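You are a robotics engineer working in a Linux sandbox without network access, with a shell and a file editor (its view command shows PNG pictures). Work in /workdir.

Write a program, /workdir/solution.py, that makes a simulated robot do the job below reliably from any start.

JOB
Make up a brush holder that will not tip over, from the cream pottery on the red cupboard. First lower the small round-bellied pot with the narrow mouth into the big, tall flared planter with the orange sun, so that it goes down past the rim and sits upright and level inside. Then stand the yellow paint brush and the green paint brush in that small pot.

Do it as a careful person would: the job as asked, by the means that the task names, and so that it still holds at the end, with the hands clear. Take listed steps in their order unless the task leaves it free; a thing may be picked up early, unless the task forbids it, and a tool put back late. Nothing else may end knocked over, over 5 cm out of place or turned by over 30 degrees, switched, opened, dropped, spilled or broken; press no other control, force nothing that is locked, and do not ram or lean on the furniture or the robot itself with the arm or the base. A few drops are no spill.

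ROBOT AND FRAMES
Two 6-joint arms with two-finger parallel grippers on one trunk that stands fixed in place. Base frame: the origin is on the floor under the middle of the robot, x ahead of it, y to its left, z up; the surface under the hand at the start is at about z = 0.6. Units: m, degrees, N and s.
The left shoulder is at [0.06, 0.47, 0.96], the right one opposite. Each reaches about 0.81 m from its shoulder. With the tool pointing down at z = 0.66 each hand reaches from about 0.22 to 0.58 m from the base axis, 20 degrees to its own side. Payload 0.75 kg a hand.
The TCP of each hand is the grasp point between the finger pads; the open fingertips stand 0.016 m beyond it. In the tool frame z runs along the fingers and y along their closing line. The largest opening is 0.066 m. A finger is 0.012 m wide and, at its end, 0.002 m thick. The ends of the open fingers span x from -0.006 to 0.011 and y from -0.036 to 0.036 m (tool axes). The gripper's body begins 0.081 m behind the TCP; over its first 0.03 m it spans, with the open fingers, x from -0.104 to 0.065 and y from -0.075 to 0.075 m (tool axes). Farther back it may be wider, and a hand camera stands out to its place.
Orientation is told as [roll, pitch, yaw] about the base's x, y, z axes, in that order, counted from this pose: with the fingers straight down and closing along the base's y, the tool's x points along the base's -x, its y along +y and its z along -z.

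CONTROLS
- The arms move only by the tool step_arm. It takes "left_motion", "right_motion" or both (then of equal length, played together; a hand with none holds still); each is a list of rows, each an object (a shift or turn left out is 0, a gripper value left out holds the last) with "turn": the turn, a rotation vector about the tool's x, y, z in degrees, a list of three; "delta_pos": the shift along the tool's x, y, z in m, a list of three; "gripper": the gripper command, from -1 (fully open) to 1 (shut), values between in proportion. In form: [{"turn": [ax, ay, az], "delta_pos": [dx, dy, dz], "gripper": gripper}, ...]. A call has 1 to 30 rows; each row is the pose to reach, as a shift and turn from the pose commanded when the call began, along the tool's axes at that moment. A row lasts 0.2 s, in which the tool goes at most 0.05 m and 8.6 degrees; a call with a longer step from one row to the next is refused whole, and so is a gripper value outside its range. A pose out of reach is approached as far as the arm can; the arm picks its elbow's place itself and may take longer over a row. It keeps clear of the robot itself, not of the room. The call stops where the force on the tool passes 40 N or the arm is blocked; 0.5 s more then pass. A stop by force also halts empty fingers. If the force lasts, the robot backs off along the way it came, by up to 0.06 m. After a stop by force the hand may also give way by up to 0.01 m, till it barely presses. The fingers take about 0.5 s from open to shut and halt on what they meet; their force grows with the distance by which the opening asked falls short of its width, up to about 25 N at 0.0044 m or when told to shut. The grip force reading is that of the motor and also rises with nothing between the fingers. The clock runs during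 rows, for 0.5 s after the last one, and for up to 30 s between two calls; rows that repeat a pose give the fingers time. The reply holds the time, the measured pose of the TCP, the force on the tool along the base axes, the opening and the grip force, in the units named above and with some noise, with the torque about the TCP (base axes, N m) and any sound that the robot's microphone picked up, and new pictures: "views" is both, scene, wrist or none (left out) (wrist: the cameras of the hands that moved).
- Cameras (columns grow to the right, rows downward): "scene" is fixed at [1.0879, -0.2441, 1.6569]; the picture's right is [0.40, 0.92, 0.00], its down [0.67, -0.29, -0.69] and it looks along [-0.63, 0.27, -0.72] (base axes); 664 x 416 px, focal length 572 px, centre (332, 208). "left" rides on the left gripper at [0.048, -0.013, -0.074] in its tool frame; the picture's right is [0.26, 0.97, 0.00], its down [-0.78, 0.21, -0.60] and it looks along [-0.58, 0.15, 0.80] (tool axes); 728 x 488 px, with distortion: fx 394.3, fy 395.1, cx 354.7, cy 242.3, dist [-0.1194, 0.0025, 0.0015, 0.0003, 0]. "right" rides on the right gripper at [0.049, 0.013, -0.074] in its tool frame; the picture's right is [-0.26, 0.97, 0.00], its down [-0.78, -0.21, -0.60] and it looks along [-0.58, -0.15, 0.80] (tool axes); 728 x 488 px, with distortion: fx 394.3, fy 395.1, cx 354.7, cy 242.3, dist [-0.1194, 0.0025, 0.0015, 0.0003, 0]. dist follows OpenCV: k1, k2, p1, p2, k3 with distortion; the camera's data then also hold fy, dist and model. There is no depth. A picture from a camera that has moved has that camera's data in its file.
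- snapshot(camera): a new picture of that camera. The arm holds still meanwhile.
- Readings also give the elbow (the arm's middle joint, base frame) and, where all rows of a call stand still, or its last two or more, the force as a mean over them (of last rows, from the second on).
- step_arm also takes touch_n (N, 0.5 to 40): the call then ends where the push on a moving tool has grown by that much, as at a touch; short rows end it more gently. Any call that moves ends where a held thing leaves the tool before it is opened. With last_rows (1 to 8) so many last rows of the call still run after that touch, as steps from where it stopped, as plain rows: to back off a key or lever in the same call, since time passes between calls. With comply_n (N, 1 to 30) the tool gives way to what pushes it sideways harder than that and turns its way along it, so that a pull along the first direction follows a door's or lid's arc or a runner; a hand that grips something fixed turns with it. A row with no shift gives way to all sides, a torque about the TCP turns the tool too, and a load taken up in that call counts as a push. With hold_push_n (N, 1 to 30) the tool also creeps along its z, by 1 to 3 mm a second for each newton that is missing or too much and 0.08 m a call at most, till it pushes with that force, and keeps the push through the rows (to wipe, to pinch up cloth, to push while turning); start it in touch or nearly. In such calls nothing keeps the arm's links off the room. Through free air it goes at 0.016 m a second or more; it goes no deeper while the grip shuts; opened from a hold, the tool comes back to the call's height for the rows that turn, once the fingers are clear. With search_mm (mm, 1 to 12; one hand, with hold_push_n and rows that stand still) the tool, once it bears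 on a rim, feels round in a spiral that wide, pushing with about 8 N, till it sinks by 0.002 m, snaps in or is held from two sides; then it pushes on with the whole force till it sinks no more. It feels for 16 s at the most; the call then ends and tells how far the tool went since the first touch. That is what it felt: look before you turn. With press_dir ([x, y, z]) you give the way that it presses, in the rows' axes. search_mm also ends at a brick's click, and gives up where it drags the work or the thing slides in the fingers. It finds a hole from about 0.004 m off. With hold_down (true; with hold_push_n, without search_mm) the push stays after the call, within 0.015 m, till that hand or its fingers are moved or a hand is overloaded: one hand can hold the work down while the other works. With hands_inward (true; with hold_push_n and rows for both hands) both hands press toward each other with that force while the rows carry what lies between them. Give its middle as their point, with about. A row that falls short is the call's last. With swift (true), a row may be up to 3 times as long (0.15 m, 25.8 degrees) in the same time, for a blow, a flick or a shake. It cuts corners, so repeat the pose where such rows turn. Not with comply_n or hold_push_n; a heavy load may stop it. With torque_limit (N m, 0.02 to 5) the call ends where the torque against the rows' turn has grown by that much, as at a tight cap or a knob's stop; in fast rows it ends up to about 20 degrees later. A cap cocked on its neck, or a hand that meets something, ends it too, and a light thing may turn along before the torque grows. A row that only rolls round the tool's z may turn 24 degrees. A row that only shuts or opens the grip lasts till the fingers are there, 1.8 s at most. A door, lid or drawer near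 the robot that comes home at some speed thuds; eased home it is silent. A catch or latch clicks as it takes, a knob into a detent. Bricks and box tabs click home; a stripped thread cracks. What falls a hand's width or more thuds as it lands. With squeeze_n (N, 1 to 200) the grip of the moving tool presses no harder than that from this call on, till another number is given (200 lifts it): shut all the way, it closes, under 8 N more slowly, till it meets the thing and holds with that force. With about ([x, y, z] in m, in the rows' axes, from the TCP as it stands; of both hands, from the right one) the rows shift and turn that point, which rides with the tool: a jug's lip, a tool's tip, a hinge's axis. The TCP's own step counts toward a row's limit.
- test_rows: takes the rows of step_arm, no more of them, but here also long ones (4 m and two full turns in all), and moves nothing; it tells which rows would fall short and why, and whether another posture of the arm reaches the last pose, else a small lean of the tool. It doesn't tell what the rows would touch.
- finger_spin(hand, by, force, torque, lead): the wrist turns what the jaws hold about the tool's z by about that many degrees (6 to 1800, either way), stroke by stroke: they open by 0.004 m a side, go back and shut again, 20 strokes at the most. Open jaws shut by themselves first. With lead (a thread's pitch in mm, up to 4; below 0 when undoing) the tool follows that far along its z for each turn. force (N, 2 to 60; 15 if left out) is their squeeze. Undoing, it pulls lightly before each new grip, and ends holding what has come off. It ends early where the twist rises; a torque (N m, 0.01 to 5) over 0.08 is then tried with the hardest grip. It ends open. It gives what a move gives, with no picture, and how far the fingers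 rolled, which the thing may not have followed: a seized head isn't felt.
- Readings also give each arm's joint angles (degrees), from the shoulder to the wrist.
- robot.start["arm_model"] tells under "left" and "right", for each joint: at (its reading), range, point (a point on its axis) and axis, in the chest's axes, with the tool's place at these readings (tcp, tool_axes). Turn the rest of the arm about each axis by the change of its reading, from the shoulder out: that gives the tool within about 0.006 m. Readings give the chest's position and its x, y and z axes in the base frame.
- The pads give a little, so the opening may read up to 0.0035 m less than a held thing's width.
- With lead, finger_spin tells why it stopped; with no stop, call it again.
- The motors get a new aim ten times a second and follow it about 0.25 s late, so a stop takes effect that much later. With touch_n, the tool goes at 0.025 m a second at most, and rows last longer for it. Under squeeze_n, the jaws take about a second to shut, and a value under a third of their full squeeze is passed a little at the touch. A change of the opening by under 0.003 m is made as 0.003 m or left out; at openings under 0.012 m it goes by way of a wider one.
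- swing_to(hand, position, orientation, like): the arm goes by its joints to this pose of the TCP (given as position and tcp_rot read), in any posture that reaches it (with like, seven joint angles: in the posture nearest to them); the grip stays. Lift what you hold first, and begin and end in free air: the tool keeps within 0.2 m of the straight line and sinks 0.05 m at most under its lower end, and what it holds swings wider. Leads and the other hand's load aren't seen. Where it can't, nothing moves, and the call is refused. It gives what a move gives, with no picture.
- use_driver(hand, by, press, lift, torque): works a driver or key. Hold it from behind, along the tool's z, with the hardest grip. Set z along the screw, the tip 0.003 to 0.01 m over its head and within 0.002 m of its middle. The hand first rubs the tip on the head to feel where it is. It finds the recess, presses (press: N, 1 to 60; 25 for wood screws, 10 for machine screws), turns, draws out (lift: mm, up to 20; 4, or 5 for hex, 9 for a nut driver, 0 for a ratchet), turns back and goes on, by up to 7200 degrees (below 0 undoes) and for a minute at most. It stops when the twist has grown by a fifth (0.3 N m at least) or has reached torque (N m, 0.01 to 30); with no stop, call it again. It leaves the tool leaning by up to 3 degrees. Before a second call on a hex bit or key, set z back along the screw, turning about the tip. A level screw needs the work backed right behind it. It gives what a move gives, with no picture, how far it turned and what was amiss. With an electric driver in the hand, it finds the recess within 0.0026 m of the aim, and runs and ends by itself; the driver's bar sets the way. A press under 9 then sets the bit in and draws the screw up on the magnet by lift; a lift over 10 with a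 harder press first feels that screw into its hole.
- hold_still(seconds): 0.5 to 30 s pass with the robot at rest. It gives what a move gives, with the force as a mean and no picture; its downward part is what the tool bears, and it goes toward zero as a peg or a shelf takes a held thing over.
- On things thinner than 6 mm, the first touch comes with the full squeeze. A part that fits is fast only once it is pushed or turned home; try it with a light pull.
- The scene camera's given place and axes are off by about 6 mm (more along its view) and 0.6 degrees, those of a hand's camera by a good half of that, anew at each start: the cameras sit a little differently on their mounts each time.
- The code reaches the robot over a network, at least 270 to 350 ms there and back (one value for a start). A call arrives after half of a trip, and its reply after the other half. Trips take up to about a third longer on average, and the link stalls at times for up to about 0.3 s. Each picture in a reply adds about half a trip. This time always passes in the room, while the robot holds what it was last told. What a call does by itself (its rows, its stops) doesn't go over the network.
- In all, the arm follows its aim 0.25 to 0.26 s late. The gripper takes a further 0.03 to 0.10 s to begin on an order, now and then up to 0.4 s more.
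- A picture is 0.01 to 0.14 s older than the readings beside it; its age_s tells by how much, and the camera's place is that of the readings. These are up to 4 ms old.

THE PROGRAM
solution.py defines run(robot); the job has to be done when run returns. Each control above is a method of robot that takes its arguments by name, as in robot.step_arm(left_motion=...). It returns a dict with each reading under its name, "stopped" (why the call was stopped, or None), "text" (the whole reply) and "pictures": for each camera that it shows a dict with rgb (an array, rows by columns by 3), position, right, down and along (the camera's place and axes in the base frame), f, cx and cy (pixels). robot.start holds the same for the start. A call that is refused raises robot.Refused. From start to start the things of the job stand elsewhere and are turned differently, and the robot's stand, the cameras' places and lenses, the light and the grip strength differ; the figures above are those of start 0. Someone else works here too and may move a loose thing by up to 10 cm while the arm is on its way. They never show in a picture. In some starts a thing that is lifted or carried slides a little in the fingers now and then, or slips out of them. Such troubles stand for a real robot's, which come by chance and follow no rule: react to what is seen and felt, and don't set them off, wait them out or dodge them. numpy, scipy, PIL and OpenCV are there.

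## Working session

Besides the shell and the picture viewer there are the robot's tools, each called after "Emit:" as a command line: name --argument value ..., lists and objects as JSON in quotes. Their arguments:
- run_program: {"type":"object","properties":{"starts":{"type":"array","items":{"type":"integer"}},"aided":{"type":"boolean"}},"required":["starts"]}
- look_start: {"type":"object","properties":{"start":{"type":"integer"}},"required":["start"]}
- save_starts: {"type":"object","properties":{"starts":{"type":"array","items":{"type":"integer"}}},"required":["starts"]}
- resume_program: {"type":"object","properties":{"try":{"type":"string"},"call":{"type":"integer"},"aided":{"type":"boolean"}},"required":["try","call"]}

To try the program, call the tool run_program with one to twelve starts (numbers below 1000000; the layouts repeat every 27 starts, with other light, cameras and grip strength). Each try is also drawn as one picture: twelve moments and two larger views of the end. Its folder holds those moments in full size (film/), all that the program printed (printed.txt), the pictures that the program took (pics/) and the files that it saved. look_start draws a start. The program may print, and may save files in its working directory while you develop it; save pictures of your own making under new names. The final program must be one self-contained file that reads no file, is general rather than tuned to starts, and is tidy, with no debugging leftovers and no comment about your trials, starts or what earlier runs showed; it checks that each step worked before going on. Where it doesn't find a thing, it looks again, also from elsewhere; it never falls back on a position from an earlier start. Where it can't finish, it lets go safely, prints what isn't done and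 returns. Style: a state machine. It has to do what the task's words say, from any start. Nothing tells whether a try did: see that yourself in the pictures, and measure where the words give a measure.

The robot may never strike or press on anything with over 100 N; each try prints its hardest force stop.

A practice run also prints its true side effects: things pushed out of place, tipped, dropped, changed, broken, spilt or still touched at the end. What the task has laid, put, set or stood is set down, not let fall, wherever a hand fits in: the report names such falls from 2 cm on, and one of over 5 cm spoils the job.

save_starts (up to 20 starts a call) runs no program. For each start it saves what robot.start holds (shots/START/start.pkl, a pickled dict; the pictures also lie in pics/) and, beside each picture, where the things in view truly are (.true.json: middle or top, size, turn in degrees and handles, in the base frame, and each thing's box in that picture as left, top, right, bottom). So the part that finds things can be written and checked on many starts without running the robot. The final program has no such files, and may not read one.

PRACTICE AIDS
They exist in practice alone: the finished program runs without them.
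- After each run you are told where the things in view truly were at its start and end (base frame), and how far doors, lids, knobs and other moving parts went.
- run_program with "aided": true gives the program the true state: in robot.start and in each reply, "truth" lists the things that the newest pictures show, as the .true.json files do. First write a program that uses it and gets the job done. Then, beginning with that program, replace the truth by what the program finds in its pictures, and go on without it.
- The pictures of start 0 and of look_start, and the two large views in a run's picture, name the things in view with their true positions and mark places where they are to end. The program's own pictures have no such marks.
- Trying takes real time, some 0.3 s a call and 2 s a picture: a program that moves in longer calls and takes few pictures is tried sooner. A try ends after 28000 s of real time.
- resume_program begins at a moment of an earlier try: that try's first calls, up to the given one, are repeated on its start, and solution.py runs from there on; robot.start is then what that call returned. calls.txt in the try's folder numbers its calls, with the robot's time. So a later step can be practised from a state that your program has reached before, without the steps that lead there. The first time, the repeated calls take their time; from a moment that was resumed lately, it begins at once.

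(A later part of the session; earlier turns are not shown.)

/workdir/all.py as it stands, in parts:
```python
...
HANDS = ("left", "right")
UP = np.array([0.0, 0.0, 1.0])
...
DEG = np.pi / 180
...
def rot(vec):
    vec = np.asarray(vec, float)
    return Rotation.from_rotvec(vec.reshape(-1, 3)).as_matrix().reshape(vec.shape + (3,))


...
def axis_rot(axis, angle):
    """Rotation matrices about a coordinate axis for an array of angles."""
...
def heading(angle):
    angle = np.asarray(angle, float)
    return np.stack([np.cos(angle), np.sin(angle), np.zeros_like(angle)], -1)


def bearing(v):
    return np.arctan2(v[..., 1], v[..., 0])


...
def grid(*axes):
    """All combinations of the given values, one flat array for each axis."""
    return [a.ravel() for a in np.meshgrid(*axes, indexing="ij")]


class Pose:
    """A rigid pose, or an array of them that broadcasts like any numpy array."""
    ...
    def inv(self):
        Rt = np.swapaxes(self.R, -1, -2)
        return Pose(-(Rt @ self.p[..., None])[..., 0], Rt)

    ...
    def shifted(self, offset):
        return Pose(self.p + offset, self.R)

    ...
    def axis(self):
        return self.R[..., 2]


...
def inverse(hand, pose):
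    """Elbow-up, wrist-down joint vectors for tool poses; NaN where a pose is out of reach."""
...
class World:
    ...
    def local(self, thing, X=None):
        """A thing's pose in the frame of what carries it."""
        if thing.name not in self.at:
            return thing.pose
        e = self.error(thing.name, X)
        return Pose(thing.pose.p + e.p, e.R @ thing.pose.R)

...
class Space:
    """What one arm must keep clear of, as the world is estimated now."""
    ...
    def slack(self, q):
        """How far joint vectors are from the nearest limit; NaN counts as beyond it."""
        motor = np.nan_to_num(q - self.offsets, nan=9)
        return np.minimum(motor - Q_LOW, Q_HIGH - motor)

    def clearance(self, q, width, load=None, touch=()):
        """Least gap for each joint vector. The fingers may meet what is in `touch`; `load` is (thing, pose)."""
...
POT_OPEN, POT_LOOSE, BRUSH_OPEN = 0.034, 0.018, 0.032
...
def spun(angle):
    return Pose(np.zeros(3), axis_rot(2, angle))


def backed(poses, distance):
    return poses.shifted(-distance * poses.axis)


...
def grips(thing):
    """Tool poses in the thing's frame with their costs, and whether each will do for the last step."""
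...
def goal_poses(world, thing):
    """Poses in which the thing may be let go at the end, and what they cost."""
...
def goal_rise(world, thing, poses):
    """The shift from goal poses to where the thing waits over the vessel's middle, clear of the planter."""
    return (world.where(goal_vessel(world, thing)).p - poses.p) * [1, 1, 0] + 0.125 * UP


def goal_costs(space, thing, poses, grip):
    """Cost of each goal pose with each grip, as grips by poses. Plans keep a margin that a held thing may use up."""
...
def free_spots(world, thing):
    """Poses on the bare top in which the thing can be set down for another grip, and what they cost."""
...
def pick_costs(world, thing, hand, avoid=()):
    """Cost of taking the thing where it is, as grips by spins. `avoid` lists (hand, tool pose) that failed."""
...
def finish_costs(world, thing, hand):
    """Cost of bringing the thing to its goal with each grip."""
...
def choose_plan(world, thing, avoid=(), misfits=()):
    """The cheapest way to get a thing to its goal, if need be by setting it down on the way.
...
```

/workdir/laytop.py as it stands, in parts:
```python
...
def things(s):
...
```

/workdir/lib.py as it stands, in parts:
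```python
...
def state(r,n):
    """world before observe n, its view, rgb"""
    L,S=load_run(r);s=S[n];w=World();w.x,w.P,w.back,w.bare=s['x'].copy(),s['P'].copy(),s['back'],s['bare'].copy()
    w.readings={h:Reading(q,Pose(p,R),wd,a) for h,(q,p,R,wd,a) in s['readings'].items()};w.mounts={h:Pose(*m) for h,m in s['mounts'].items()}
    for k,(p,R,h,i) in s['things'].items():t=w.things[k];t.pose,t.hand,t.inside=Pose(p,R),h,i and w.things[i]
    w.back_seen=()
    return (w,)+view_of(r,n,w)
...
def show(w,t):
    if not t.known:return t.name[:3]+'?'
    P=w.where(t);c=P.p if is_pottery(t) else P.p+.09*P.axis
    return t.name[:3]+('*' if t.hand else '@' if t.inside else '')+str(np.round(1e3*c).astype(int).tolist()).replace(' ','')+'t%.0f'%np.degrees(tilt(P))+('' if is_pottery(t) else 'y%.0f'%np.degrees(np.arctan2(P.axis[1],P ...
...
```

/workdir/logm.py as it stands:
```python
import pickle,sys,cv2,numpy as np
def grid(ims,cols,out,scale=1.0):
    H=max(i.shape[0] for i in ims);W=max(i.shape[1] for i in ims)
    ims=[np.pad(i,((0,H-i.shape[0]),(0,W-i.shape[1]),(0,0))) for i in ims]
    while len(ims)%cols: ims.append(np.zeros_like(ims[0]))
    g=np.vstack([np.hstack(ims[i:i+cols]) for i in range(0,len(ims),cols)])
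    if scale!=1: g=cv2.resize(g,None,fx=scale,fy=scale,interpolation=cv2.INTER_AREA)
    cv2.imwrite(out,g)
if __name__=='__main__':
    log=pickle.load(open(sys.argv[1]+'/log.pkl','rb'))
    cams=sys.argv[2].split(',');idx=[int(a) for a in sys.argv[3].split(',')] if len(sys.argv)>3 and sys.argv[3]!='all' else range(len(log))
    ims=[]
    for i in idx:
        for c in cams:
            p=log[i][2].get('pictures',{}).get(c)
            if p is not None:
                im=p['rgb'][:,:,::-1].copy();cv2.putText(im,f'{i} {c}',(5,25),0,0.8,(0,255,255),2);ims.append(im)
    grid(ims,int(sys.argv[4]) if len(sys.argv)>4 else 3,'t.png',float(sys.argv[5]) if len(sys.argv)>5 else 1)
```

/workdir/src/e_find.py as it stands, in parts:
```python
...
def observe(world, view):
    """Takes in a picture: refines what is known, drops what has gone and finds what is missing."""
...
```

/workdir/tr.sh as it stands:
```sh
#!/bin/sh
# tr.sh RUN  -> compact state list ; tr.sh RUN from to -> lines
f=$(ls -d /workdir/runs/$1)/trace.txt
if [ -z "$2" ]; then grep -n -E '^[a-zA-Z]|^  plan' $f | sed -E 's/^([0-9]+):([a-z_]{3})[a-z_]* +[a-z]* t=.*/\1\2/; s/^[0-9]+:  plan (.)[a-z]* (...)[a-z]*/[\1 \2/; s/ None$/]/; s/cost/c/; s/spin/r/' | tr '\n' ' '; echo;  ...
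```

```bash
cd /workdir && cat src/z_dev.py | head -125; ./tr.sh 032_start352 47 56 200; ./tr.sh 032_start354 22 41 200;  ./tr.sh 032_start354 78 87 200
```

```text
# ================= dev only
import pickle as _pk, time as _tm, traceback as _tb
np.set_printoptions(suppress=True, linewidth=200, precision=1)
_LOG, _N, _STATES = [], [0], []
_TR = open("trace.txt", "w")
def _t(*a):
    print(*a, file=_TR, flush=True)
class _Rec:
    def __init__(s, r): s.r = r; s.Refused = r.Refused; s.start = r.start; _LOG.append(("start", {}, r.start))
    def __getattr__(s, n):
        def f(**k):
            o = getattr(s.r, n)(**k); _LOG.append((n, k, o)); return o
        return f
def _overlay(world, view, rgb):
    im = (255 * (rgb[:, :, ::-1] / 255.) ** .75).astype('u1').copy()
    things = [t for t in world.things.values() if t.known]
    if view.camera != 'scene': things.append(world.fingers[view.camera])
    for thing, f, u, ok, scale, J in world.gather(view, things, world.x):
        for p, o in zip(u, ok):
            if o: cv2.circle(im, (int(round(p[0] * 8)), int(round(p[1] * 8))), 8 if len(u) > 2 else 20, (255, 255, 0) if thing.name in ('pot', 'yellow') else (255, 0, 255) if thing.name == 'green' else (0, 255, 0), -1 if len(u) > 2 else 1, cv2.LINE_AA, 3)
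    return im
def _pose(w, t):
    if not t.known: return t.name[:3] + "?"
    P = w.where(t); c = P.p if is_pottery(t) else P.p + .09 * P.axis
    s = t.name[:3] + ("*" if t.hand else "@" if t.inside else "") + str(np.round(1e3 * c).astype(int).tolist()).replace(" ", "")
    tilt = np.degrees(np.arccos(np.clip(P.axis[2], -1, 1)))
    return s + ("t%.0f" % tilt if is_pottery(t) and 30 > tilt > .5 else "t%.0fy%.0f" % (tilt, np.degrees(bearing(P.axis))) if tilt >= 30 else "" if is_pottery(t) else "t%.0fy%.0f" % (tilt, np.degrees(np.arctan2(P.axis[1], P.axis[0]))))
_vi = View.__init__
def _vinit(s, camera, picture, readings): _vi(s, camera, picture, readings); s.rgb = picture["rgb"]
View.__init__ = _vinit
_ob = observe
def observe(world, view, *a, **k):
    _STATES.append(dict(call=len(_LOG) - 1, camera=view.camera, x=world.x.copy(), P=world.P.astype("f8"), readings={h: (r.q, r.pose.p, r.pose.R, r.width, r.angles) for h, r in world.readings.items()}, mounts={h: (m.p, m.R) for h, m in world.mounts.items()}, back=world.back, bare=world.bare.copy(),
        things={n: (t.pose.p, t.pose.R, t.hand, t.inside and t.inside.name) for n, t in world.things.items() if t.known}))
    _ob(world, view, *a, **k); m = view.matched; n = _N[0]; _N[0] += 1
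    im = _overlay(world, view, view.rgb); cv2.putText(im, f"{n} c{len(_LOG) - 1}", (5, 25), 0, .7, (0, 255, 255), 2)
    cv2.imwrite(f"v{n:03d}.jpg", im)
    _t(f"  v{n} {view.camera[0]}", *[_pose(world, t) for t in world.things.values() if t.name not in ("bowl", "cup")], *[f"{k[:3]}{a}/{b}" for k, (a, b) in m.items() if k not in ("bowl", "cup")])
    return m
_lb = locate_brush
def locate_brush(world, views, brush, vessel):
    r = _lb(world, views, brush, vessel)
    _t("   locate", _pose(world, brush), brush.inside and brush.inside.name, r, np.array([100 * brush_scores(world, v, brush, world.where(brush)[None])[0] for v in views]).astype(int) if brush.known else "")
    return r
def _truth():
    o = next((o for _, _, o in _LOG[::-1] if o.get("pictures")), {})
    tr = o.get("truth") or []
    tr = tr.get("things", []) if isinstance(tr, dict) else tr
    out = []
    for t in tr:
        n = {"sun pinch pot": "pot", "sun planter": "pla", "paint brush": "br"}.get(t.get("name"))
        if n and "centre" in t: out.append(n + str(np.round(1e3 * np.array(t["centre"])).astype(int).tolist()).replace(" ", "") + "t%.0fy%.0f" % (t.get("tilt", 0), t.get("yaw", 0)))
    if out: _t("     TRUE", *sorted(set(out)))
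_ti = Job.take_in
def _take_in(s, pictures):
    r = _ti(s, pictures); _truth(); return r
Job.take_in = _take_in
INJECT = {}   #INJ
_RNG = []
_se = Arm.send
def _send(s, commands, width=None, **o):
    th = next((t for t in s.world.things.values() if t.hand == s.hand), None)
    if not _RNG: _RNG.append(np.random.default_rng(int(abs(s.world.readings["left"].q.sum()) * 1e6)))
    if th is None or _STATE[0] != "carry" or len(commands) < 9 or INJECT.get(th.name, 0) <= 0: return _se(s, commands, width, **o)
    INJECT[th.name] -= 1
    k = int(len(commands) * _RNG[0].uniform(*INJECT.get("range", (.1, .95))))
    if "z" in INJECT:
        z = (tool_at(s.hand, np.array(commands)) @ s.world.local(th)).p[:, 2]
        if z.max() < INJECT["z"]: INJECT[th.name] += 1; return _se(s, commands, width, **o)
        k = min(int(np.argmax(z > INJECT["z"])) + int(_RNG[0].integers(0, INJECT.get("late", 3))), len(commands) - 2)
    a = max(k - 24, 0)
    if a: _se(s, commands[:a], width, **o)
    batch = np.array(commands[a:k + 4])
    steps = tool_at(s.hand, s.command).inv() @ tool_at(s.hand, batch)
    rows = [{"delta_pos": p.tolist(), "turn": turn.tolist()} for p, turn in zip(steps.p, rotvec(steps.R) / DEG)]
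    rows[k - a]["gripper"] = 0.5
    r = s.robot.step_arm(**{s.hand + "_motion": rows}); s.note(r); s.command = batch[-1]
    if r["stopped"]: s.resync()
    P = s.world.where(th); _t("  INJECTED", th.name, k, "of", len(commands), 1e3 * (P.p + P.axis * th.height / 2), "t%.0f" % np.degrees(tilt(P)))
    _se(s, [s.command] * 2, 0)
    raise Setback("injected drop of " + th.name)
Arm.send = _send
_STATE = [None]
_fo = Arm.follow
def _follow(s, legs, *a, **k):
    try: _fo(s, legs, *a, **k)
    finally:
        g = tool_at(s.hand, np.array(legs[-1][-1])); o = _LOG[-1][2]
        _t(f"    c{len(_LOG) - 1} {s.hand[0]} legs{len(legs)} err", 1e3 * (s.tool.p - g.p), "%.1fdeg" % np.degrees(length(rotvec(s.tool.R @ g.R.T))), "q", np.round(np.degrees(s.world.readings[s.hand].q)).astype(int), "F", np.array(o.get(s.hand + "_contact_force", 0)), "w%.1f" % (1e3 * s.width), o.get("stopped") or "")
Arm.follow = _follow
def _wrap(name):
    f = getattr(Job, name)
    def g(s, *a, **k):
        _STATE[0] = name
        _t(name, "" if s.wanted is None else s.wanted.name, "t=%.0f" % next((o["clock"] for _, _, o in _LOG[::-1] if "clock" in o), 0), "w", *["%.1f" % (1e3 * x.width) for x in s.arms.values()])
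        try: r = f(s, *a, **k)
        except Setback as e: _t("SETBACK", e); raise
        except Exception: _t("CRASH", _tb.format_exc()); print("CRASH", _tb.format_exc()[-400:]); raise
        if name == "lift" and INJECT.get("move", 0) > 0 and s.plan.relay is None:
            INJECT["move"] -= 1; d = np.random.default_rng(len(_LOG)).uniform(.03, .09) * heading(len(_LOG) * 2.3); _t("  INJECTED move", 1e3 * d)
            for t in [s.planter] + s.world.contents(s.planter): t.pose = t.pose.shifted(d)
        if name == "inspect" and INJECT.get("stop") and s.is_done(s.pot): return s.report
        if name == "decide" and r == s.approach and s.plan.push: _t("  plan", s.plan.hand, "pot push lean%.0f" % np.degrees(np.arcsin(-s.grip_pose().axis @ heading(bearing(s.world.where(s.pot).axis)))), "cost%.1f" % s.plan.cost)
        elif name == "decide" and r == s.approach:
            p = s.plan; g = p.grip
            _t("  plan", p.hand, p.thing.name, "g%.0f" % np.degrees(np.arcsin(g.R[1, 2])) if is_pottery(p.thing) else "s%.0f p%.0f%s" % (1e3 * g.apply(np.array([[.003, 0, .013]]))[0, 2], np.degrees(np.arcsin(-g.R[2, 2])), "f" if g.R[2, 0] < 0 else ""), "spin%.0f" % np.degrees(p.spin), "cost%.1f" % p.cost, None if p.relay is None else 1e3 * p.relay.p)
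        return r
    setattr(Job, name, g)
for _n in ("survey decide search examine push approach grasp slide lift carry lower release inspect recover finish give_up").split():
    if hasattr(Job, _n): _wrap(_n)
_run = run
def run(robot):
    try: _run(_Rec(robot))
    except Exception:
        _t(_tb.format_exc()); print(_tb.format_exc()[-600:])
    finally:
        for _, _, o in _LOG:
            for p in o.get("pictures", {}).values():
                p["rgb"] = cv2.imencode(".png", p["rgb"])[1] if p["rgb"].ndim == 3 else p["rgb"]
        _pk.dump(_LOG, open("log.pkl", "wb")); _pk.dump(_STATES, open("states.pkl", "wb"))
decide pot t=69 w 66.0 66.0
 plan left yellow s140 p-5 spin0 cost2.6 None
approach yellow t=69 w 66.0 66.0
 c30 l err [-0.5 1.7 -1.3] 0.9deg q [-62 59 -20 6 47 136] F [-7.5 14.6 8.5] w32.0 
 v20 s pot@[347,326,607]t2 pla[348,326,600] yel[376,-8,604]t90y-24 gre[482,206,604]t90y131 pot0/48 pla26/54 yel15/16 gre0/18
 v21 l pot@[346,326,607]t2 pla[348,326,600] yel[376,-8,604]t90y-24 gre[482,206,604]t90y131 yel12/12
decide yellow t=74 w 32.0 66.0
decide yellow t=74 w 32.0 66.0
 plan left green s140 p-5 spin10 cost3.9 None
approach green t=74 w 32.0 66.0
 c13 r err [-3.4 -1.6 -6.3] 1.0deg q [30 40 16 36 36 -34] F [9.5 7. -14.2] w4.2 
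 v9 s pot*[398,-217,632]t9 pla[462,-48,600] yel[240,-261,604]t90y-96 gre[517,-349,604]t90y91 pot35/76 pla26/40 yel18/18 gre18/18
 v10 r pot*[397,-216,631]t9 pla[462,-48,600] yel[239,-260,604]t90y-96 gre[517,-349,604]t90y91 pot100/175 pla12/130
carry pot t=37 w 66.1 4.2
 c15 r err [-0.3 -0.8 -1. ] 0.9deg q [51 42 12 20 37 -29] F [-6.8 -10.4 3.8] w4.2 
 v11 s pot*[327,-130,630]t4 pla[461,-49,600] yel[239,-261,604]t90y-96 gre[517,-349,604]t90y91 pot35/75 pla36/40 yel18/18 gre18/18
 v12 r pot*[327,-129,629]t3 pla[461,-49,600] yel[239,-262,604]t90y-96 gre[517,-350,604]t90y91 pot97/175 pla0/28
 c17 r err [-0.5 -2.7 -0.2] 0.4deg q [50 41 13 24 36 -32] F [9.4 12. -12.7] w4.2 
lower pot t=44 w 66.1 4.2
 c18 r err [1.1 3. 1.2] 0.8deg q [50 44 12 26 33 -34] F [-1.2 -2.4 4.4] w4.2 
 c19 r err [0.8 -0.3 -0.5] 0.1deg q [50 44 12 26 34 -34] F [-9.8 -9.5 4.2] w4.2 
 c20 r err [-1.2 0.8 1.7] 0.4deg q [50 46 12 27 32 -35] F [-8.2 -9. 10.6] w4.2 
 v13 r pot*[325,-123,599]t1 pla[461,-49,600] yel[239,-262,604]t90y-96 gre[517,-350,604]t90y91 pot75/174 pla0/40
release pot t=50 w 66.1 4.2
 c23 r err [0.3 0.1 2.9] 0.5deg q [48 37 15 24 38 -34] F [8.2 9.8 -10.9] w34.2 
 v14 s pot[325,-124,600] pla[461,-49,600] yel[239,-262,604]t90y-96 gre[517,-350,604]t90y91 pot62/74 pla36/40 yel18/18 gre18/18
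 v15 r pot[324,-124,600] pla[461,-49,600] yel[239,-262,604]t90y-96 gre[517,-350,604]t90y91 pot109/166 pla20/96
decide pot t=55 w 66.1 34.2
 plan right pot g-7 spin150 cost3.0 None
approach pot t=55 w 66.1 34.2
decide pot t=129 w 66.1 66.1
 plan right yellow s140 p15 spin-10 cost2.1 None
approach yellow t=129 w 66.1 66.1
 c51 r err [8. 3.9 4.8] 1.3deg q [23 40 46 78 18 -134] F [2.3 3. 3. ] w31.9 
 v32 s pot@[463,-53,607]t4 pla[460,-49,600] yel[238,-262,604]t90y-96 gre[516,-350,604]t90y91 pot46/48 pla36/40 yel0/18 gre18/18
 v33 r pot@[463,-53,607]t4 pla[460,-49,600] yel[306,-306,604]t90y-89 gre[516,-350,604]t90y91 pla19/59 yel14/18
decide yellow t=136 w 66.1 31.9
decide yellow t=136 w 66.1 31.9
 plan right green s140 p5 spin0 cost0.3 None
approach green t=136 w 66.1 31.9
```

```bash
cd /workdir && ./tr.sh 032_start359 38 100 190; cat lib.py
```

```text
decide pot t=50 w 66.1 33.7
 c24 r err [-1.7 -2.9 2.4] 1.2deg q [43 -46 25 2 104 -1] F [4.5 4.8 6.2] w33.7 
 c25 l err [-1.3 2.5 -5.3] 0.7deg q [-57 27 10 -19 28 -122] F [-8. 14. 3.7] w66.1 
 v16 s pot[331,5,600] pla[556,76,600] yel[263,-195,604]t90y94 gre[592,-201,604]t90y-60 pot69/77 pla32/45 yel18/18 gre18/18
 v17 l pot[333,4,600] pla[557,75,600] yel[264,-196,604]t90y94 gre[593,-201,604]t90y-60 pot134/134 pla3/94 gre3/3
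decide pot t=62 w 66.1 33.7
 plan left pot g21 spin160 cost4.5 None
approach pot t=62 w 66.1 33.7
 c27 l err [-1.1 -0. -2. ] 0.7deg q [-49 56 -19 -32 64 72] F [-15.4 15.8 6.3] w34.0 
 v18 s pot[333,4,600] pla[557,75,600] yel[264,-196,604]t90y94 gre[593,-201,604]t90y-60 pot69/77 pla33/45 yel18/18 gre18/18
 v19 l pot[333,4,600] pla[558,75,600] yel[264,-195,604]t90y94 gre[593,-202,604]t90y-60 pot155/188 yel18/18
grasp pot t=70 w 34.0 33.7
 c29 l err [1.8 -0.1 1.5] 0.3deg q [-52 61 -20 -33 59 72] F [-9.9 16.6 8.9] w34.0 
 v20 l pot[333,4,600] pla[558,75,600] yel[265,-196,604]t90y94 gre[593,-202,604]t90y-60 pot126/188 yel13/13
lift pot t=77 w 5.4 33.7
 c32 l err [-2.1 2.6 -8.2] 1.0deg q [-52 57 -18 -32 62 70] F [13.7 -17.1 -15.8] w5.4 
 v21 s pot*[327,6,633]t3 pla[558,75,600] yel[264,-196,604]t90y94 gre[593,-202,604]t90y-60 pot49/78 pla33/45 yel18/18 gre18/18
 v22 l pot*[327,6,633]t3 pla[558,75,600] yel[264,-196,604]t90y94 gre[593,-202,604]t90y-60 pot111/188 yel0/1
carry pot t=80 w 5.4 33.7
 c34 l err [-0.1 0.1 -0.6] 0.2deg q [-47 58 -20 -31 55 57] F [-9.8 10.5 4.6] w4.3 
 v23 s pot*[388,16,619]t7 pla[558,75,600] yel[264,-195,604]t90y94 gre[593,-202,604]t90y-60 pot54/78 pla33/45 yel18/18 gre18/18
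 v24 l pot*[389,18,616]t7 pla[558,75,600] yel[264,-196,604]t90y94 gre[593,-201,604]t90y-60 pot122/188 yel2/18 gre0/18
carry pot t=84 w 4.3 33.7
 c36 l err [-0.5 -0. -1.5] 0.1deg q [-49 55 -20 -23 54 50] F [18.5 -19.5 -14.3] w4.3 
 v25 s pot*[400,26,628]t1 pla[558,75,600] yel[264,-196,604]t90y94 gre[593,-201,604]t90y-60 pot54/78 pla33/45 yel18/18 gre18/18
 v26 l pot*[400,25,628]t1 pla[558,75,600] yel[264,-196,604]t90y94 gre[593,-201,604]t90y-60 pot121/188 pla1/1 yel2/18 gre0/18
lower pot t=87 w 4.3 33.7
 c38 l err [-1.2 1.1 -0.5] 0.4deg q [-49 58 -21 -24 53 51] F [-11.3 12.3 4.9] w4.3 
 c39 l err [0.6 -2.3 7.4] 0.5deg q [-49 59 -22 -24 53 51] F [-14.3 15.6 13.2] w4.3 
 v27 l pot*[399,21,600]t3 pla[558,75,600] yel[264,-196,604]t90y94 gre[593,-201,604]t90y-60 pot130/188 yel0/18 gre0/18
release pot t=93 w 4.3 33.7
 c42 l err [0.5 -2.7 3. ] 0.5deg q [-47 52 -19 -23 57 51] F [16. -17.4 -10.2] w34.4 
 v28 s pot[400,22,600] pla[557,75,600] yel[264,-196,604]t90y94 gre[593,-202,604]t90y-60 pot69/77 pla33/45 yel18/18 gre18/18
 v29 l pot[400,22,600] pla[558,75,600] yel[264,-196,604]t90y94 gre[593,-202,604]t90y-60 pot144/161 pla13/18 yel0/18 gre0/18
decide pot t=99 w 34.4 33.7
 plan left pot g-21 spin40 cost4.5 None
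approach pot t=99 w 34.4 33.7
 c44 l legs2 err [0.3 -0.8 2. ] 0.2deg q [-58 48 -4 41 34 -39] F [3.6 -5.6 5.8] w34.4 
 v30 s pot[400,22,600] pla[558,75,600] yel[264,-196,604]t90y94 gre[593,-202,604]t90y-60 pot69/77 pla32/45 yel18/18 gre18/18
 v31 l pot[401,22,600] pla[558,75,600] yel[265,-196,604]t90y94 gre[593,-202,604]t90y-60 pot109/140 pla50/140 gre0/18
grasp pot t=105 w 34.4 33.7
 c46 l err [-0.6 0.6 1.3] 0.3deg q [-56 57 -11 42 31 -39] F [-11. 13.1 9.8] w34.4 
 v32 l pot[401,22,600] pla[558,75,600] yel[265,-196,604]t90y94 gre[593,-202,604]t90y-60 pot62/110 pla34/132 gre0/12
lift pot t=112 w 5.0 33.7
 c49 l err [-1.8 3. -5.4] 0.6deg q [-56 52 -8 39 33 -36] F [11.4 -15.6 -16.6] w4.9 
 v33 s pot*[405,28,637]t3 pla[558,75,600] yel[265,-196,604]t90y94 gre[593,-202,604]t90y-60 pot54/78 pla33/45 yel18/18 gre18/18
 v34 l pot*[406,30,635]t3 pla[559,75,600] yel[265,-195,604]t90y94 gre[593,-202,604]t90y-60 pot69/122 pla30/129
carry pot t=115 w 4.9 33.7
 c51 l err [-0.1 2. -2.9] 0.5deg q [-59 54 -12 34 34 -34] F [-7.9 15.7 4.4] w4.9 
 v35 s pot*[374,3,627]t1 pla[559,75,600] yel[265,-196,604]t90y94 gre[593,-202,604]t90y-60 pot49/78 pla33/45 yel18/18 gre18/18
 v36 l pot*[375,2,627] pla[559,75,600] yel[265,-195,604]t90y93 gre[593,-202,604]t90y-60 pot75/124 pla39/126 gre0/7
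lower pot t=119 w 4.9 33.7
 c53 l err [1. -0.3 -0.3] 0.4deg q [-59 57 -13 36 33 -37] F [-9.6 15.5 8.1] w4.9 
 c54 l err [0.3 -3.5 2.9] 0.4deg q [-59 58 -14 35 33 -37] F [-8.7 16.1 10.8] w4.9 
 v37 l pot*[376,-4,600]t1 pla[559,75,600] yel[265,-195,604]t90y93 gre[593,-202,604]t90y-60 pot75/124 pla37/109 gre0/15
release pot t=124 w 4.9 33.7
 c57 l err [1.4 -2.3 3. ] 0.5deg q [-61 49 -7 35 34 -38] F [9.3 -16.6 -11.4] w33.8 
 v38 s pot[376,-4,600] pla[559,75,600] yel[265,-195,604]t90y93 gre[593,-202,604]t90y-60 pot71/78 pla33/45 yel18/18 gre18/18
 v39 l pot[376,-4,600] pla[559,75,600] yel[265,-195,604]t90y93 gre[593,-202,604]t90y-60 pot112/134 pla43/140 gre17/18
decide pot t=129 w 33.8 33.7
 plan left pot g21 spin180 cost6.5 None
approach pot t=129 w 33.8 33.7
 c59 l legs2 err [1.9 -0.2 2.1] 0.5deg q [-47 55 -19 -34 56 57] F [-15.9 15.2 6.2] w33.8 
"""dev helpers: load the sources as one module, truth, overlays"""
import glob,pickle,json,sys,time
import numpy as np,cv2
np.set_printoptions(suppress=True,linewidth=200,precision=3)
exec(compile(''.join(open(f).read() for f in sorted(glob.glob('/workdir/src/[a-y]_*.py'))),'/workdir/all.py','exec'))
open('/workdir/all.py','w').write(''.join(open(f).read() for f in sorted(glob.glob('/workdir/src/[a-y]_*.py'))))
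from logm import grid as montage
NAMES={'pot':'sun pinch pot','planter':'sun planter','bowl':'sun bowl','cup':'doodled cup'}
def truth(s):
    out={};br=[]
    for s2 in [s]+list(range(s%27,208,27)):
      for c in('scene','left','right'):
        try: th=json.load(open(f'/workdir/shots/{s2}/pics/000_{c}.true.json'))['things']
        except FileNotFoundError: continue
        for t in th:
            for n,k in NAMES.items():
                if t['name']==k and n not in out: out[n]=np.array(t.get('centre',t.get('top')))
            if t['name']=='paint brush' and not any(length(np.array(t['centre'])-b[0])<.01 for b in br): br.append((np.array(t['centre']),np.radians(t['yaw'])))
            if t['name']=='key bunch':
                n=heading(np.radians(t['yaw']+70));out['back']=(n,n@np.array(t['centre'])+.283);out['keys']=np.array(t['centre'])
    br.sort(key=lambda b:b[0]@out['back'][0] if 'back' in out else b[0][0]+b[0][1])
    for n,b in zip(('yellow','green'),br): out[n]=b
    return out
def overlay(world,view,rgb):
    im=(255*(rgb[:,:,::-1]/255.)**.75).astype('u1').copy()
    things=[t for t in world.things.values() if t.known]
    if view.camera!='scene': things.append(world.fingers[view.camera])
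    for thing,f,u,ok,scale,J in world.gather(view,things,world.x):
        for p,o in zip(u,ok):
            if o: cv2.circle(im,(int(round(p[0]*8)),int(round(p[1]*8))),8 if len(u)>2 else 20,(255,255,0) if thing.name in('pot','yellow') else (255,0,255) if thing.name=='green' else (0,255,0),-1 if len(u)>2 else 1,cv2.LINE_AA,3)
    return im
def errors(world,T):
    o={}
    for n,t in world.things.items():
        if n not in T: continue
        if not t.known: o[n]=None;continue
        P=world.where(t)
        if isinstance(t,Vessel): o[n]=np.round(1e3*(P.p-T[n])[:2]).astype(int).tolist()
        else: o[n]=np.round(np.r_[1e3*(P.p+.09*P.axis-T[n][0])[:2],(np.degrees(np.arctan2(P.axis[1],P.axis[0])-T[n][1])+180)%360-180]).astype(int).tolist()
    return o
_RUNS={}
def load_run(r):
    if r not in _RUNS:
        d=glob.glob(f'/workdir/runs/{r}')[0];_RUNS.clear();_RUNS[r]=(pickle.load(open(d+'/log.pkl','rb')),pickle.load(open(d+'/states.pkl','rb')))
    return _RUNS[r]
def state(r,n):
    """world before observe n, its view, rgb"""
    L,S=load_run(r);s=S[n];w=World();w.x,w.P,w.back,w.bare=s['x'].copy(),s['P'].copy(),s['back'],s['bare'].copy()
    w.readings={h:Reading(q,Pose(p,R),wd,a) for h,(q,p,R,wd,a) in s['readings'].items()};w.mounts={h:Pose(*m) for h,m in s['mounts'].items()}
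    for k,(p,R,h,i) in s['things'].items():t=w.things[k];t.pose,t.hand,t.inside=Pose(p,R),h,i and w.things[i]
    w.back_seen=()
    return (w,)+view_of(r,n,w)
def view_of(r,n,w):
    L,S=load_run(r);s=S[n];p=dict(L[s['call']][2]['pictures'][s['camera']]);p['rgb']=cv2.imdecode(p['rgb'],1)
    return View(s['camera'],p,{h:Reading(q,Pose(pp,R),wd,a) for h,(q,pp,R,wd,a) in s['readings'].items()}),p['rgb']
def show(w,t):
    if not t.known:return t.name[:3]+'?'
    P=w.where(t);c=P.p if is_pottery(t) else P.p+.09*P.axis
    return t.name[:3]+('*' if t.hand else '@' if t.inside else '')+str(np.round(1e3*c).astype(int).tolist()).replace(' ','')+'t%.0f'%np.degrees(tilt(P))+('' if is_pottery(t) else 'y%.0f'%np.degrees(np.arctan2(P.axis[1],P.axis[0])))
def crop(w,v,im,thing,size=.11,px=300):
    c=w.camera(v).inv().apply(w.where(thing,v).p[None]+.09*UP);u=v.pixels(c)[0];k=px/(2*size*v.f[0]/c[0,2])
    return cv2.warpAffine(im,np.array([[k,0,px/2-k*u[0]],[0,k,px/2-k*u[1]]]),(px,px),flags=cv2.INTER_CUBIC)
```

```bash
cd /workdir && cat > t_misfit.py <<'E'
import glob,re,sys
out=[]
for d in sorted(glob.glob('runs/0[23][0-9]_start*')):
    try: L=open(d+'/trace.txt').read().split('\n')
    except FileNotFoundError: continue
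    direct=None;v=None
    for i,l in enumerate(L):
        m=re.match(r'  plan (\w+) (\w+) (.*) (None|\[.*)$',l)
        if m: direct=m.group(2) if m.group(4)=='None' else None; desc=m.group(1)[0]+' '+m.group(3); vs=[]
        m=re.match(r'  v(\d+) ',l)
        if m: v=int(m.group(1))
        if l.startswith('carry') and direct: vs.append(v)
        if l.startswith('release') and direct:
            nxt=next(x for x in L[i+1:] if x and x[0]!=' ')
            if nxt.startswith('decide'): out.append((d[5:],direct,desc,vs))
for o in out: print(*o)
print(len(glob.glob('runs/0[23][0-9]_start*/trace.txt')))
E
python3 t_misfit.py
```

```text
023_start40 pot l g0 spin0 cost2.9 [10, 12]
023_start40 yellow r s140 p15 spin0 cost0.2 [27, 29]
023_start40 yellow r s141 p25 spin0 cost0.4 [39, 41, 43]
023_start51 pot l g0 spin0 cost2.9 [10, 12]
023_start52 pot r g21 spin40 cost3.6 [10, 12, 14, 16, 18]
023_start53 pot l g0 spin0 cost2.9 [31, 33, 35, 37, 39, 41]
024_start54 green r s141 p25 spin0 cost1.3 [76, 82]
026_start322 pot r g21 spin20 cost3.7 [12, 18, 20]
030_start332 pot l g21 spin190 cost3.6 [31, 33]
032_start354 pot r g-7 spin130 cost3.0 [10]
032_start359 pot l g21 spin160 cost4.5 [22, 24]
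032_start359 pot l g-21 spin40 cost4.5 [34]
032_start359 pot l g21 spin180 cost6.5 [44]
032_start359 pot l g-21 spin30 cost6.5 [54]
032_start359 pot l g21 spin210 cost8.5 [64, 70]
032_start359 pot l g-21 spin30 cost8.6 [80]
56
```

```bash
cd /workdir && cat > t_mis2.py <<'E'
from lib import *
C=[('026_start322',[12,18,20]),('030_start332',[31,33]),('032_start354',[10]),('032_start359',[22,24,34,44,54,64,70,80,90])]
for r,ns in C:
  for n in ns:
    w,v,_=state(r,n);observe(w,v);pot=w.things['pot']
    if not pot.hand: print(r,n,'not held');continue
    sp=Space(w,pot.hand);grip=w.local(pot).inv()[None]
    poses,c=goal_poses(w,pot)
    cost=goal_costs(sp,pot,poses,grip)[0]
    tools=poses@grip[0];rise=goal_rise(w,pot,poses)
    st=[(tools,POT_LOOSE),(tools.shifted(rise),.006),(backed(tools,.03),POT_LOOSE)]
    sl=np.array([sp.slack(inverse(pot.hand,t)) for t,_ in st]);cl=np.array([sp.clearance(np.nan_to_num(inverse(pot.hand,t)),wd) for t,wd in st])
    m=np.minimum(np.degrees(sl.min((0,2)))/1,1e3*(cl.min(0)+.004));i=m.argmax()
    g=grip[0]
    # grip relative to nominal: find lean and pitch
    ang=bearing(g.p);G=spun(-ang)@g
    print(r,n,'cost %.1f'%cost.min(),'best spin',i*10,'slack',np.degrees(sl[:,i].min(0)).round(0),'clear',(1e3*cl[:,i]).round(1),'grip p',(1e3*G.p).round(0),'axis',np.degrees(np.arcsin(G.axis[:2])).round(0))
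    for tl in (3,6):
        a,b=grid(np.arange(0,360,10)*DEG,np.arange(0,360,45)*DEG)
        P=Pose(poses.p[0]+UP*.03*np.sin(tl*DEG),rot(tl*DEG*heading(b))@axis_rot(2,a))
        print('     tilt',tl,'%.1f'%goal_costs(sp,pot,P,grip)[0].min(),end='')
    print()
E
python3 t_mis2.py
```

```text
026_start322 12 cost 3.4 best spin 310 slack [112.   3.  27. 146.  23.  13.] clear [-1.3 65.5 13.3] grip p [35. -0. 77.] axis [10. 20.]
     tilt 3 2.0     tilt 6 0.9
026_start322 18 cost inf best spin 310 slack [109.  -0.  19. 137.  36.   0.] clear [ 4.5 63.4 17.2] grip p [35.  0. 82.] axis [14. 13.]
     tilt 3 1.4     tilt 6 0.5
026_start322 20 cost 3.2 best spin 260 slack [105.   2.  25. 124.  39.  27.] clear [-2.3 65.6 11.8] grip p [35.  0. 76.] axis [ 9. 21.]
     tilt 3 2.1     tilt 6 0.9
030_start332 31 cost inf best spin 50 slack [110.  -2.  16. 139.  39.  -1.] clear [ 0.4 69.  13.3] grip p [37. -0. 76.] axis [11. 12.]
     tilt 3 2.9     tilt 6 1.1
030_start332 33 cost 3.1 best spin 10 slack [115.   3.  27. 122.  38.  24.] clear [-2.3 55.8 12.5] grip p [36.  0. 77.] axis [10. 22.]
     tilt 3 1.9     tilt 6 0.8
032_start354 10 cost inf best spin 0 slack [104.  -1.  18. 138.  45. 160.] clear [ 2.5 58.2 14. ] grip p [36.  0. 76.] axis [11. -3.]
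     tilt 3 1.8     tilt 6 0.7
032_start359 22 cost inf best spin 90 slack [111.  -1.  20. 134.  24. 150.] clear [ 2.8 33.5 16. ] grip p [35. -0. 77.] axis [16. 19.]
     tilt 3 2.0     tilt 6 0.9
032_start359 24 cost inf best spin 80 slack [111.  -4.  10. 139.  39. 158.] clear [ 7.2 23.3 18.2] grip p [32.  0. 88.] axis [11. 15.]
     tilt 3 1.9     tilt 6 0.7
032_start359 34 cost inf best spin 0 slack [110.  -1.  21. 132.  25. 164.] clear [ 2.8 36.7 15. ] grip p [35. -0. 77.] axis [ 15. -20.]
     tilt 3 2.0     tilt 6 0.9
032_start359 44 cost inf best spin 60 slack [111.  -1.  19. 136.  27. 159.] clear [ 0.6 32.1 14. ] grip p [35. -0. 77.] axis [14. 19.]
     tilt 3 2.5     tilt 6 1.2
032_start359 54 cost inf best spin 10 slack [111.  -2.  18. 136.  26. 164.] clear [ 0.4 32.8 12.6] grip p [36. -0. 75.] axis [ 14. -19.]
     tilt 3 2.8     tilt 6 1.4
032_start359 64 cost 3.6 best spin 30 slack [112.   0.  23. 130.  23. 160.] clear [ 1.6 33.3 15. ] grip p [35. -0. 76.] axis [16. 21.]
     tilt 3 2.0     tilt 6 0.9
032_start359 70 cost inf best spin 30 slack [111.  -6.   7. 138.  38. 155.] clear [ 1.7 32.4 14.5] grip p [36. -0. 78.] axis [13. 14.]
     tilt 3 inf     tilt 6 2.3
032_start359 80 cost inf best spin 10 slack [111.  -0.  21. 132.  24. 163.] clear [ 1.8 36.5 15. ] grip p [35. -0. 77.] axis [ 15. -20.]
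     tilt 3 2.1     tilt 6 0.9
032_start359 90 cost 3.3 best spin 50 slack [111.   1.  24. 135.  18. 143.] clear [ 2.  33.3 15.3] grip p [35. -0. 77.] axis [17. 21.]
     tilt 3 1.8     tilt 6 0.8
```

```bash
cd /workdir && ./tr.sh 032_start355 67 99 150; echo; ./tr.sh 032_start357 93 126 150
```

```text
lift yellow t=104 w 66.0 7.1
 c45 r err [1.5 -2.3 -0.5] 0.6deg q [65 59 -12 -26 48 121] F [7.3 16.5 -13.7] w7.1 
 v25 s pot@[361,192,607]t4 pla[362,201,600] yel*[377,-83,644]t90y152 gre[477,262,604]t90y140 pot38/39 pla27/47 yel18/18 gre18/18
 v26 r pot@[361,192,607]t4 pla[362,201,600] yel*[377,-83,644]t90y152 gre[477,262,604]t90y140 yel9/18
carry yellow t=107 w 66.0 7.1
 c48 r legs3 err [-1.1 0.2 -2.1] 0.6deg q [58 49 -19 101 31 49] F [2.8 2.5 4.7] w6.8 
 v27 s pot@[361,192,607]t4 pla[362,201,600] yel*[327,184,823]t22y-166 gre[477,262,604]t90y140 pot28/39 pla33/47 yel0/18 gre18/18
 v28 r pot@[361,192,607]t4 pla[362,201,600] yel*[326,177,822]t22y-176 gre[477,262,604]t90y140 pot24/48 pla23/140 yel5/18 gre0/9
 c50 r err [2.4 -1.4 0.5] 0.5deg q [57 50 -19 109 33 41] F [-11.4 -15.8 6.4] w6.8 
lower yellow t=121 w 66.0 6.8
 c51 r err [0.4 0.2 -1.7] 0.4deg q [57 56 -21 113 34 36] F [-9.4 -14.9 6.1] w6.8 
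 v29 s pot@[361,192,607]t4 pla[362,201,600] yel*[331,184,787]t22y-165 gre[477,262,604]t90y140 pot11/39 pla30/47 yel0/18 gre18/18
 v30 r pot@[361,192,607]t4 pla[362,201,600] yel*[331,181,788]t21y-175 gre[477,262,604]t90y140 pot23/48 pla13/127 yel6/18 gre0/8
SETBACK a straight move is out of the right arm's reach
recover yellow t=123 w 66.0 6.8
lift yellow t=123 w 66.0 6.8
 c53 r err [0.2 -1.5 -5.6] 0.5deg q [57 53 -20 110 34 40] F [11.3 18.6 -10.8] w6.8 
 v31 s pot@[361,192,607]t4 pla[362,201,600] yel*[331,179,810]t22y-177 gre[477,262,604]t90y140 pot16/39 pla34/47 yel0/18 gre18/18
 v32 r pot@[361,192,607]t4 pla[362,201,600] yel*[330,178,809]t21y180 gre[477,262,604]t90y140 pot26/48 pla15/134 yel5/18 gre0/9
carry yellow t=127 w 66.0 6.8
 c55 r err [-0.6 0. -2.7] 0.4deg q [59 52 -20 127 26 39] F [11.2 17.1 -9.8] w6.8 
 v33 s pot@[361,192,607]t4 pla[362,201,600] yel*[344,196,832]t14y-162 gre[477,262,604]t90y140 pot29/39 pla31/47 yel9/18 gre18/18
 v34 r pot@[361,192,607]t4 pla[362,201,600] yel*[343,196,830]t14y-160 gre[477,262,604]t90y140 pot23/48 pla8/108 yel6/18 gre0/12
 c57 r err [-0.9 0.6 3.9] 0.6deg q [60 50 -20 117 21 50] F [0.9 -1.3 -8.8] w6.8 
lower yellow t=133 w 66.0 6.8
 c58 r err [0. 1.4 3.3] 0.2deg q [60 54 -21 124 22 43] F [-7.9 -17.1 8.6] w6.8 
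 c59 r err [-0.6 -0.7 -2.1] 0.4deg q [60 54 -21 125 22 42] F [1.1 2.9 3.5] w6.8 
 v35 s pot@[361,192,607]t4 pla[362,201,600] yel*[340,193,791]t13y-169 gre[477,262,604]t90y140 pot19/39 pla27/47 yel9/18 gre18/18
 v36 r pot@[361,192,607]t4 pla[362,201,600] yel*[340,190,792]t13y-178 gre[477,262,604]t90y140 pot19/48 pla20/140 yel5/18 gre0/10
 c61 r err [0.8 -0.1 1.9] 0.3deg q [60 66 -27 135 25 32] F [-7.9 -17.7 9.6] w6.8 
 v37 s pot@[361,191,607]t4 pla[362,201,600] yel*[336,193,708]t12y-172 gre[477,262,604]t90y140 pot17/39 pla15/47 yel1/10 gre18/18
 v38 r pot@[361,191,607]t4 pla[362,200,600] yel*[336,191,709]t12y172 gre[477,262,604]t90y140 pot7/48 pla38/126 yel4/18 gre3/3
release yellow t=142 w 66.0 6.8

lift yellow t=159 w 7.0 18.0
 c64 l err [-0. 3.5 -6.2] 0.7deg q [-62 60 -14 16 34 -43] F [8.2 -15.4 -13. ] w7.0 
 v36 s pot@[407,304,606]t3 pla[411,303,600] yel*[377,-19,639]t90y150 gre[548,138,604]t90y-46 pot48/48 pla31/62 yel0/18 gre16/18
 v37 l pot@[407,304,606]t3 pla[411,303,600] yel*[377,-18,642]t92y151 gre[548,138,604]t90y-46 yel9/18 gre8/14
carry yellow t=162 w 7.0 18.0
 c66 l legs3 err [1. 0.6 -0.3] 0.8deg q [-52 37 10 53 99 26] F [1.2 -1.4 4.3] w7.0 
 v38 s pot@[407,304,606]t3 pla[411,303,600] yel*[394,318,830]t12y132 gre[548,138,604]t90y-46 pot15/48 pla21/62 yel0/18 gre3/18
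 v39 l pot@[408,304,606]t3 pla[411,303,600] yel*[393,314,830]t13y127 gre[548,138,604]t90y-46 pot19/48 pla0/95 yel6/18
lower yellow t=172 w 7.0 18.0
 c68 l err [0.3 0.5 -0.3] 0.4deg q [-52 43 10 54 97 21] F [-6.5 8.5 6.8] w7.0 
 v40 s pot@[408,304,606]t3 pla[411,303,600] yel*[394,319,792]t12y135 gre[548,138,604]t90y-46 pot0/48 pla16/62 yel0/18 gre2/18
 v41 l pot@[408,305,606]t3 pla[412,303,600] yel*[393,316,792]t14y127 gre[548,138,604]t90y-46 pot20/44 pla0/88 yel6/18
 c70 l err [1.4 -0.3 1.3] 0.3deg q [-52 58 4 54 94 14] F [-6.5 7.3 8.2] w7.0 
 v42 s pot@[408,305,606]t3 pla[412,303,600] yel*[395,333,703]t14y-162 gre[548,138,604]t90y-46 pot4/48 pla17/62 yel5/8 gre0/18
 v43 l pot@[408,305,606]t3 pla[412,303,600] yel*[397,333,701]t15y-162 gre[548,138,604]t90y-46 pot0/39 pla5/80 yel10/17
SETBACK the yellow brush does not go down to its place
recover yellow t=180 w 7.0 18.0
lift yellow t=180 w 7.0 18.0
 c72 l err [-1.5 0.4 1.1] 0.3deg q [-52 40 11 54 101 24] F [8.2 -10.7 -10.3] w7.0 
 v44 s pot@[408,305,606]t3 pla[412,303,600] yel*[396,333,820]t15y-162 gre[548,138,604]t90y-46 pot4/48 pla17/62 yel0/18 gre2/18
 v45 l pot@[408,305,606]t3 pla[412,303,600] yel*[397,331,818]t15y-162 gre[548,139,604]t90y-46 pot16/36 pla0/82 yel15/18
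carry yellow t=185 w 7.0 18.0
 c74 l err [-0.2 1.1 1.1] 0.3deg q [-49 29 15 42 92 17] F [9.5 -12. -6.2] w7.0 
 v46 s pot@[408,305,606]t3 pla[412,303,600] yel*[378,320,824]t24y140 gre[548,138,604]t90y-46 pot17/48 pla24/62 yel11/18 gre3/18
 v47 l pot@[407,305,606]t3 pla[411,303,600] yel*[378,321,825]t24y141 gre[548,138,604]t90y-46 pot9/48 pla20/140 yel11/18
 c76 l err [0.1 -0.8 0.2] 0.3deg q [-50 32 12 42 97 16] F [-8.9 12.3 3.3] w7.0 
lower yellow t=190 w 7.0 18.0
 c77 l err [-0.2 -0.1 0.8] 0.1deg q [-50 37 12 42 93 13] F [-7.4 6.9 4.5] w7.0 
 v48 s pot@[407,305,606]t3 pla[411,303,600] yel*[380,320,789]t22y150 gre[548,138,604]t90y-46 pot9/48 pla18/62 yel0/18 gre0/18
 v49 l pot@[407,305,606]t3 pla[411,304,600] yel*[381,317,789]t23y148 gre[548,139,604]t90y-46 pot21/48 pla0/114 yel10/18
 c79 l err [0.2 0.8 0.3] 0.3deg q [-49 51 7 43 87 7] F [-8.3 7.7 8.3] w7.0 
 v50 s pot@[407,305,606]t3 pla[411,304,600] yel*[384,320,701]t22y150 gre[548,139,604]t90y-46 pot0/48 pla18/62 yel0/12 gre6/18
 v51 l pot@[407,305,606]t3 pla[412,304,600] yel*[384,317,701]t22y148 gre[548,139,604]t90y-46 pot9/48 pla9/93 yel8/18
release yellow t=198 w 7.0 18.0
```

```bash
cd /workdir && cat > t_noway.py <<'E'
from lib import *
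for r,n in (('032_start352',21),('032_start354',33)):
    w,v,_=state(r,n);observe(w,v);t=w.things['yellow'];print(r,show(w,t),'bare',w.bare.sum())
    for h in HANDS: print(h,'pick',pick_costs(w,t,h).min(),'final pick',pick_costs(w,t,h)[grips(t)[2]].min(),'finish',finish_costs(w,t,h).min())
    print('spots',len(free_spots(w,t)[1]), choose_plan(w,t))
    w0,_,_=state(r,n-2);print('bare before',w0.bare.sum())
    w.bare|=w0.bare
    p=choose_plan(w,t);print('spots',len(free_spots(w,t)[1]), p and (p.hand,p.cost,p.relay and p.relay.p))
E
python3 t_noway.py; cat ed.py
```

```text
032_start352 yel[376,-8,604]t90y-24 bare 299
left pick 0.9659246210702347 final pick 1.228750384226318 finish 0.01874999999999997
right pick 1.3983369524257365 final pick 1.3983369524257365 finish inf
spots 2 None
bare before 2585
spots 420 ('left', np.float64(3.849612713529644), array([0.42 , 0.203, 0.604]))
032_start354 yel[306,-306,604]t90y-89 bare 0
left pick inf final pick inf finish 0.01874999999999997
right pick 0.4127345053388648 final pick 0.4127345053388648 finish 0.01874999999999997
spots 0 None
bare before 4238
spots 538 ('right', np.float64(3.2526049178989123), array([ 0.247, -0.13 ,  0.604]))
def sub(f,a,b):
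    f='/workdir/src/'+f+'.py' if '/' not in f and not f.endswith('.py') else f
    s=open(f).read();assert s.count(a)==1,(f,s.count(a),a);open(f,'w').write(s.replace(a,b))
```

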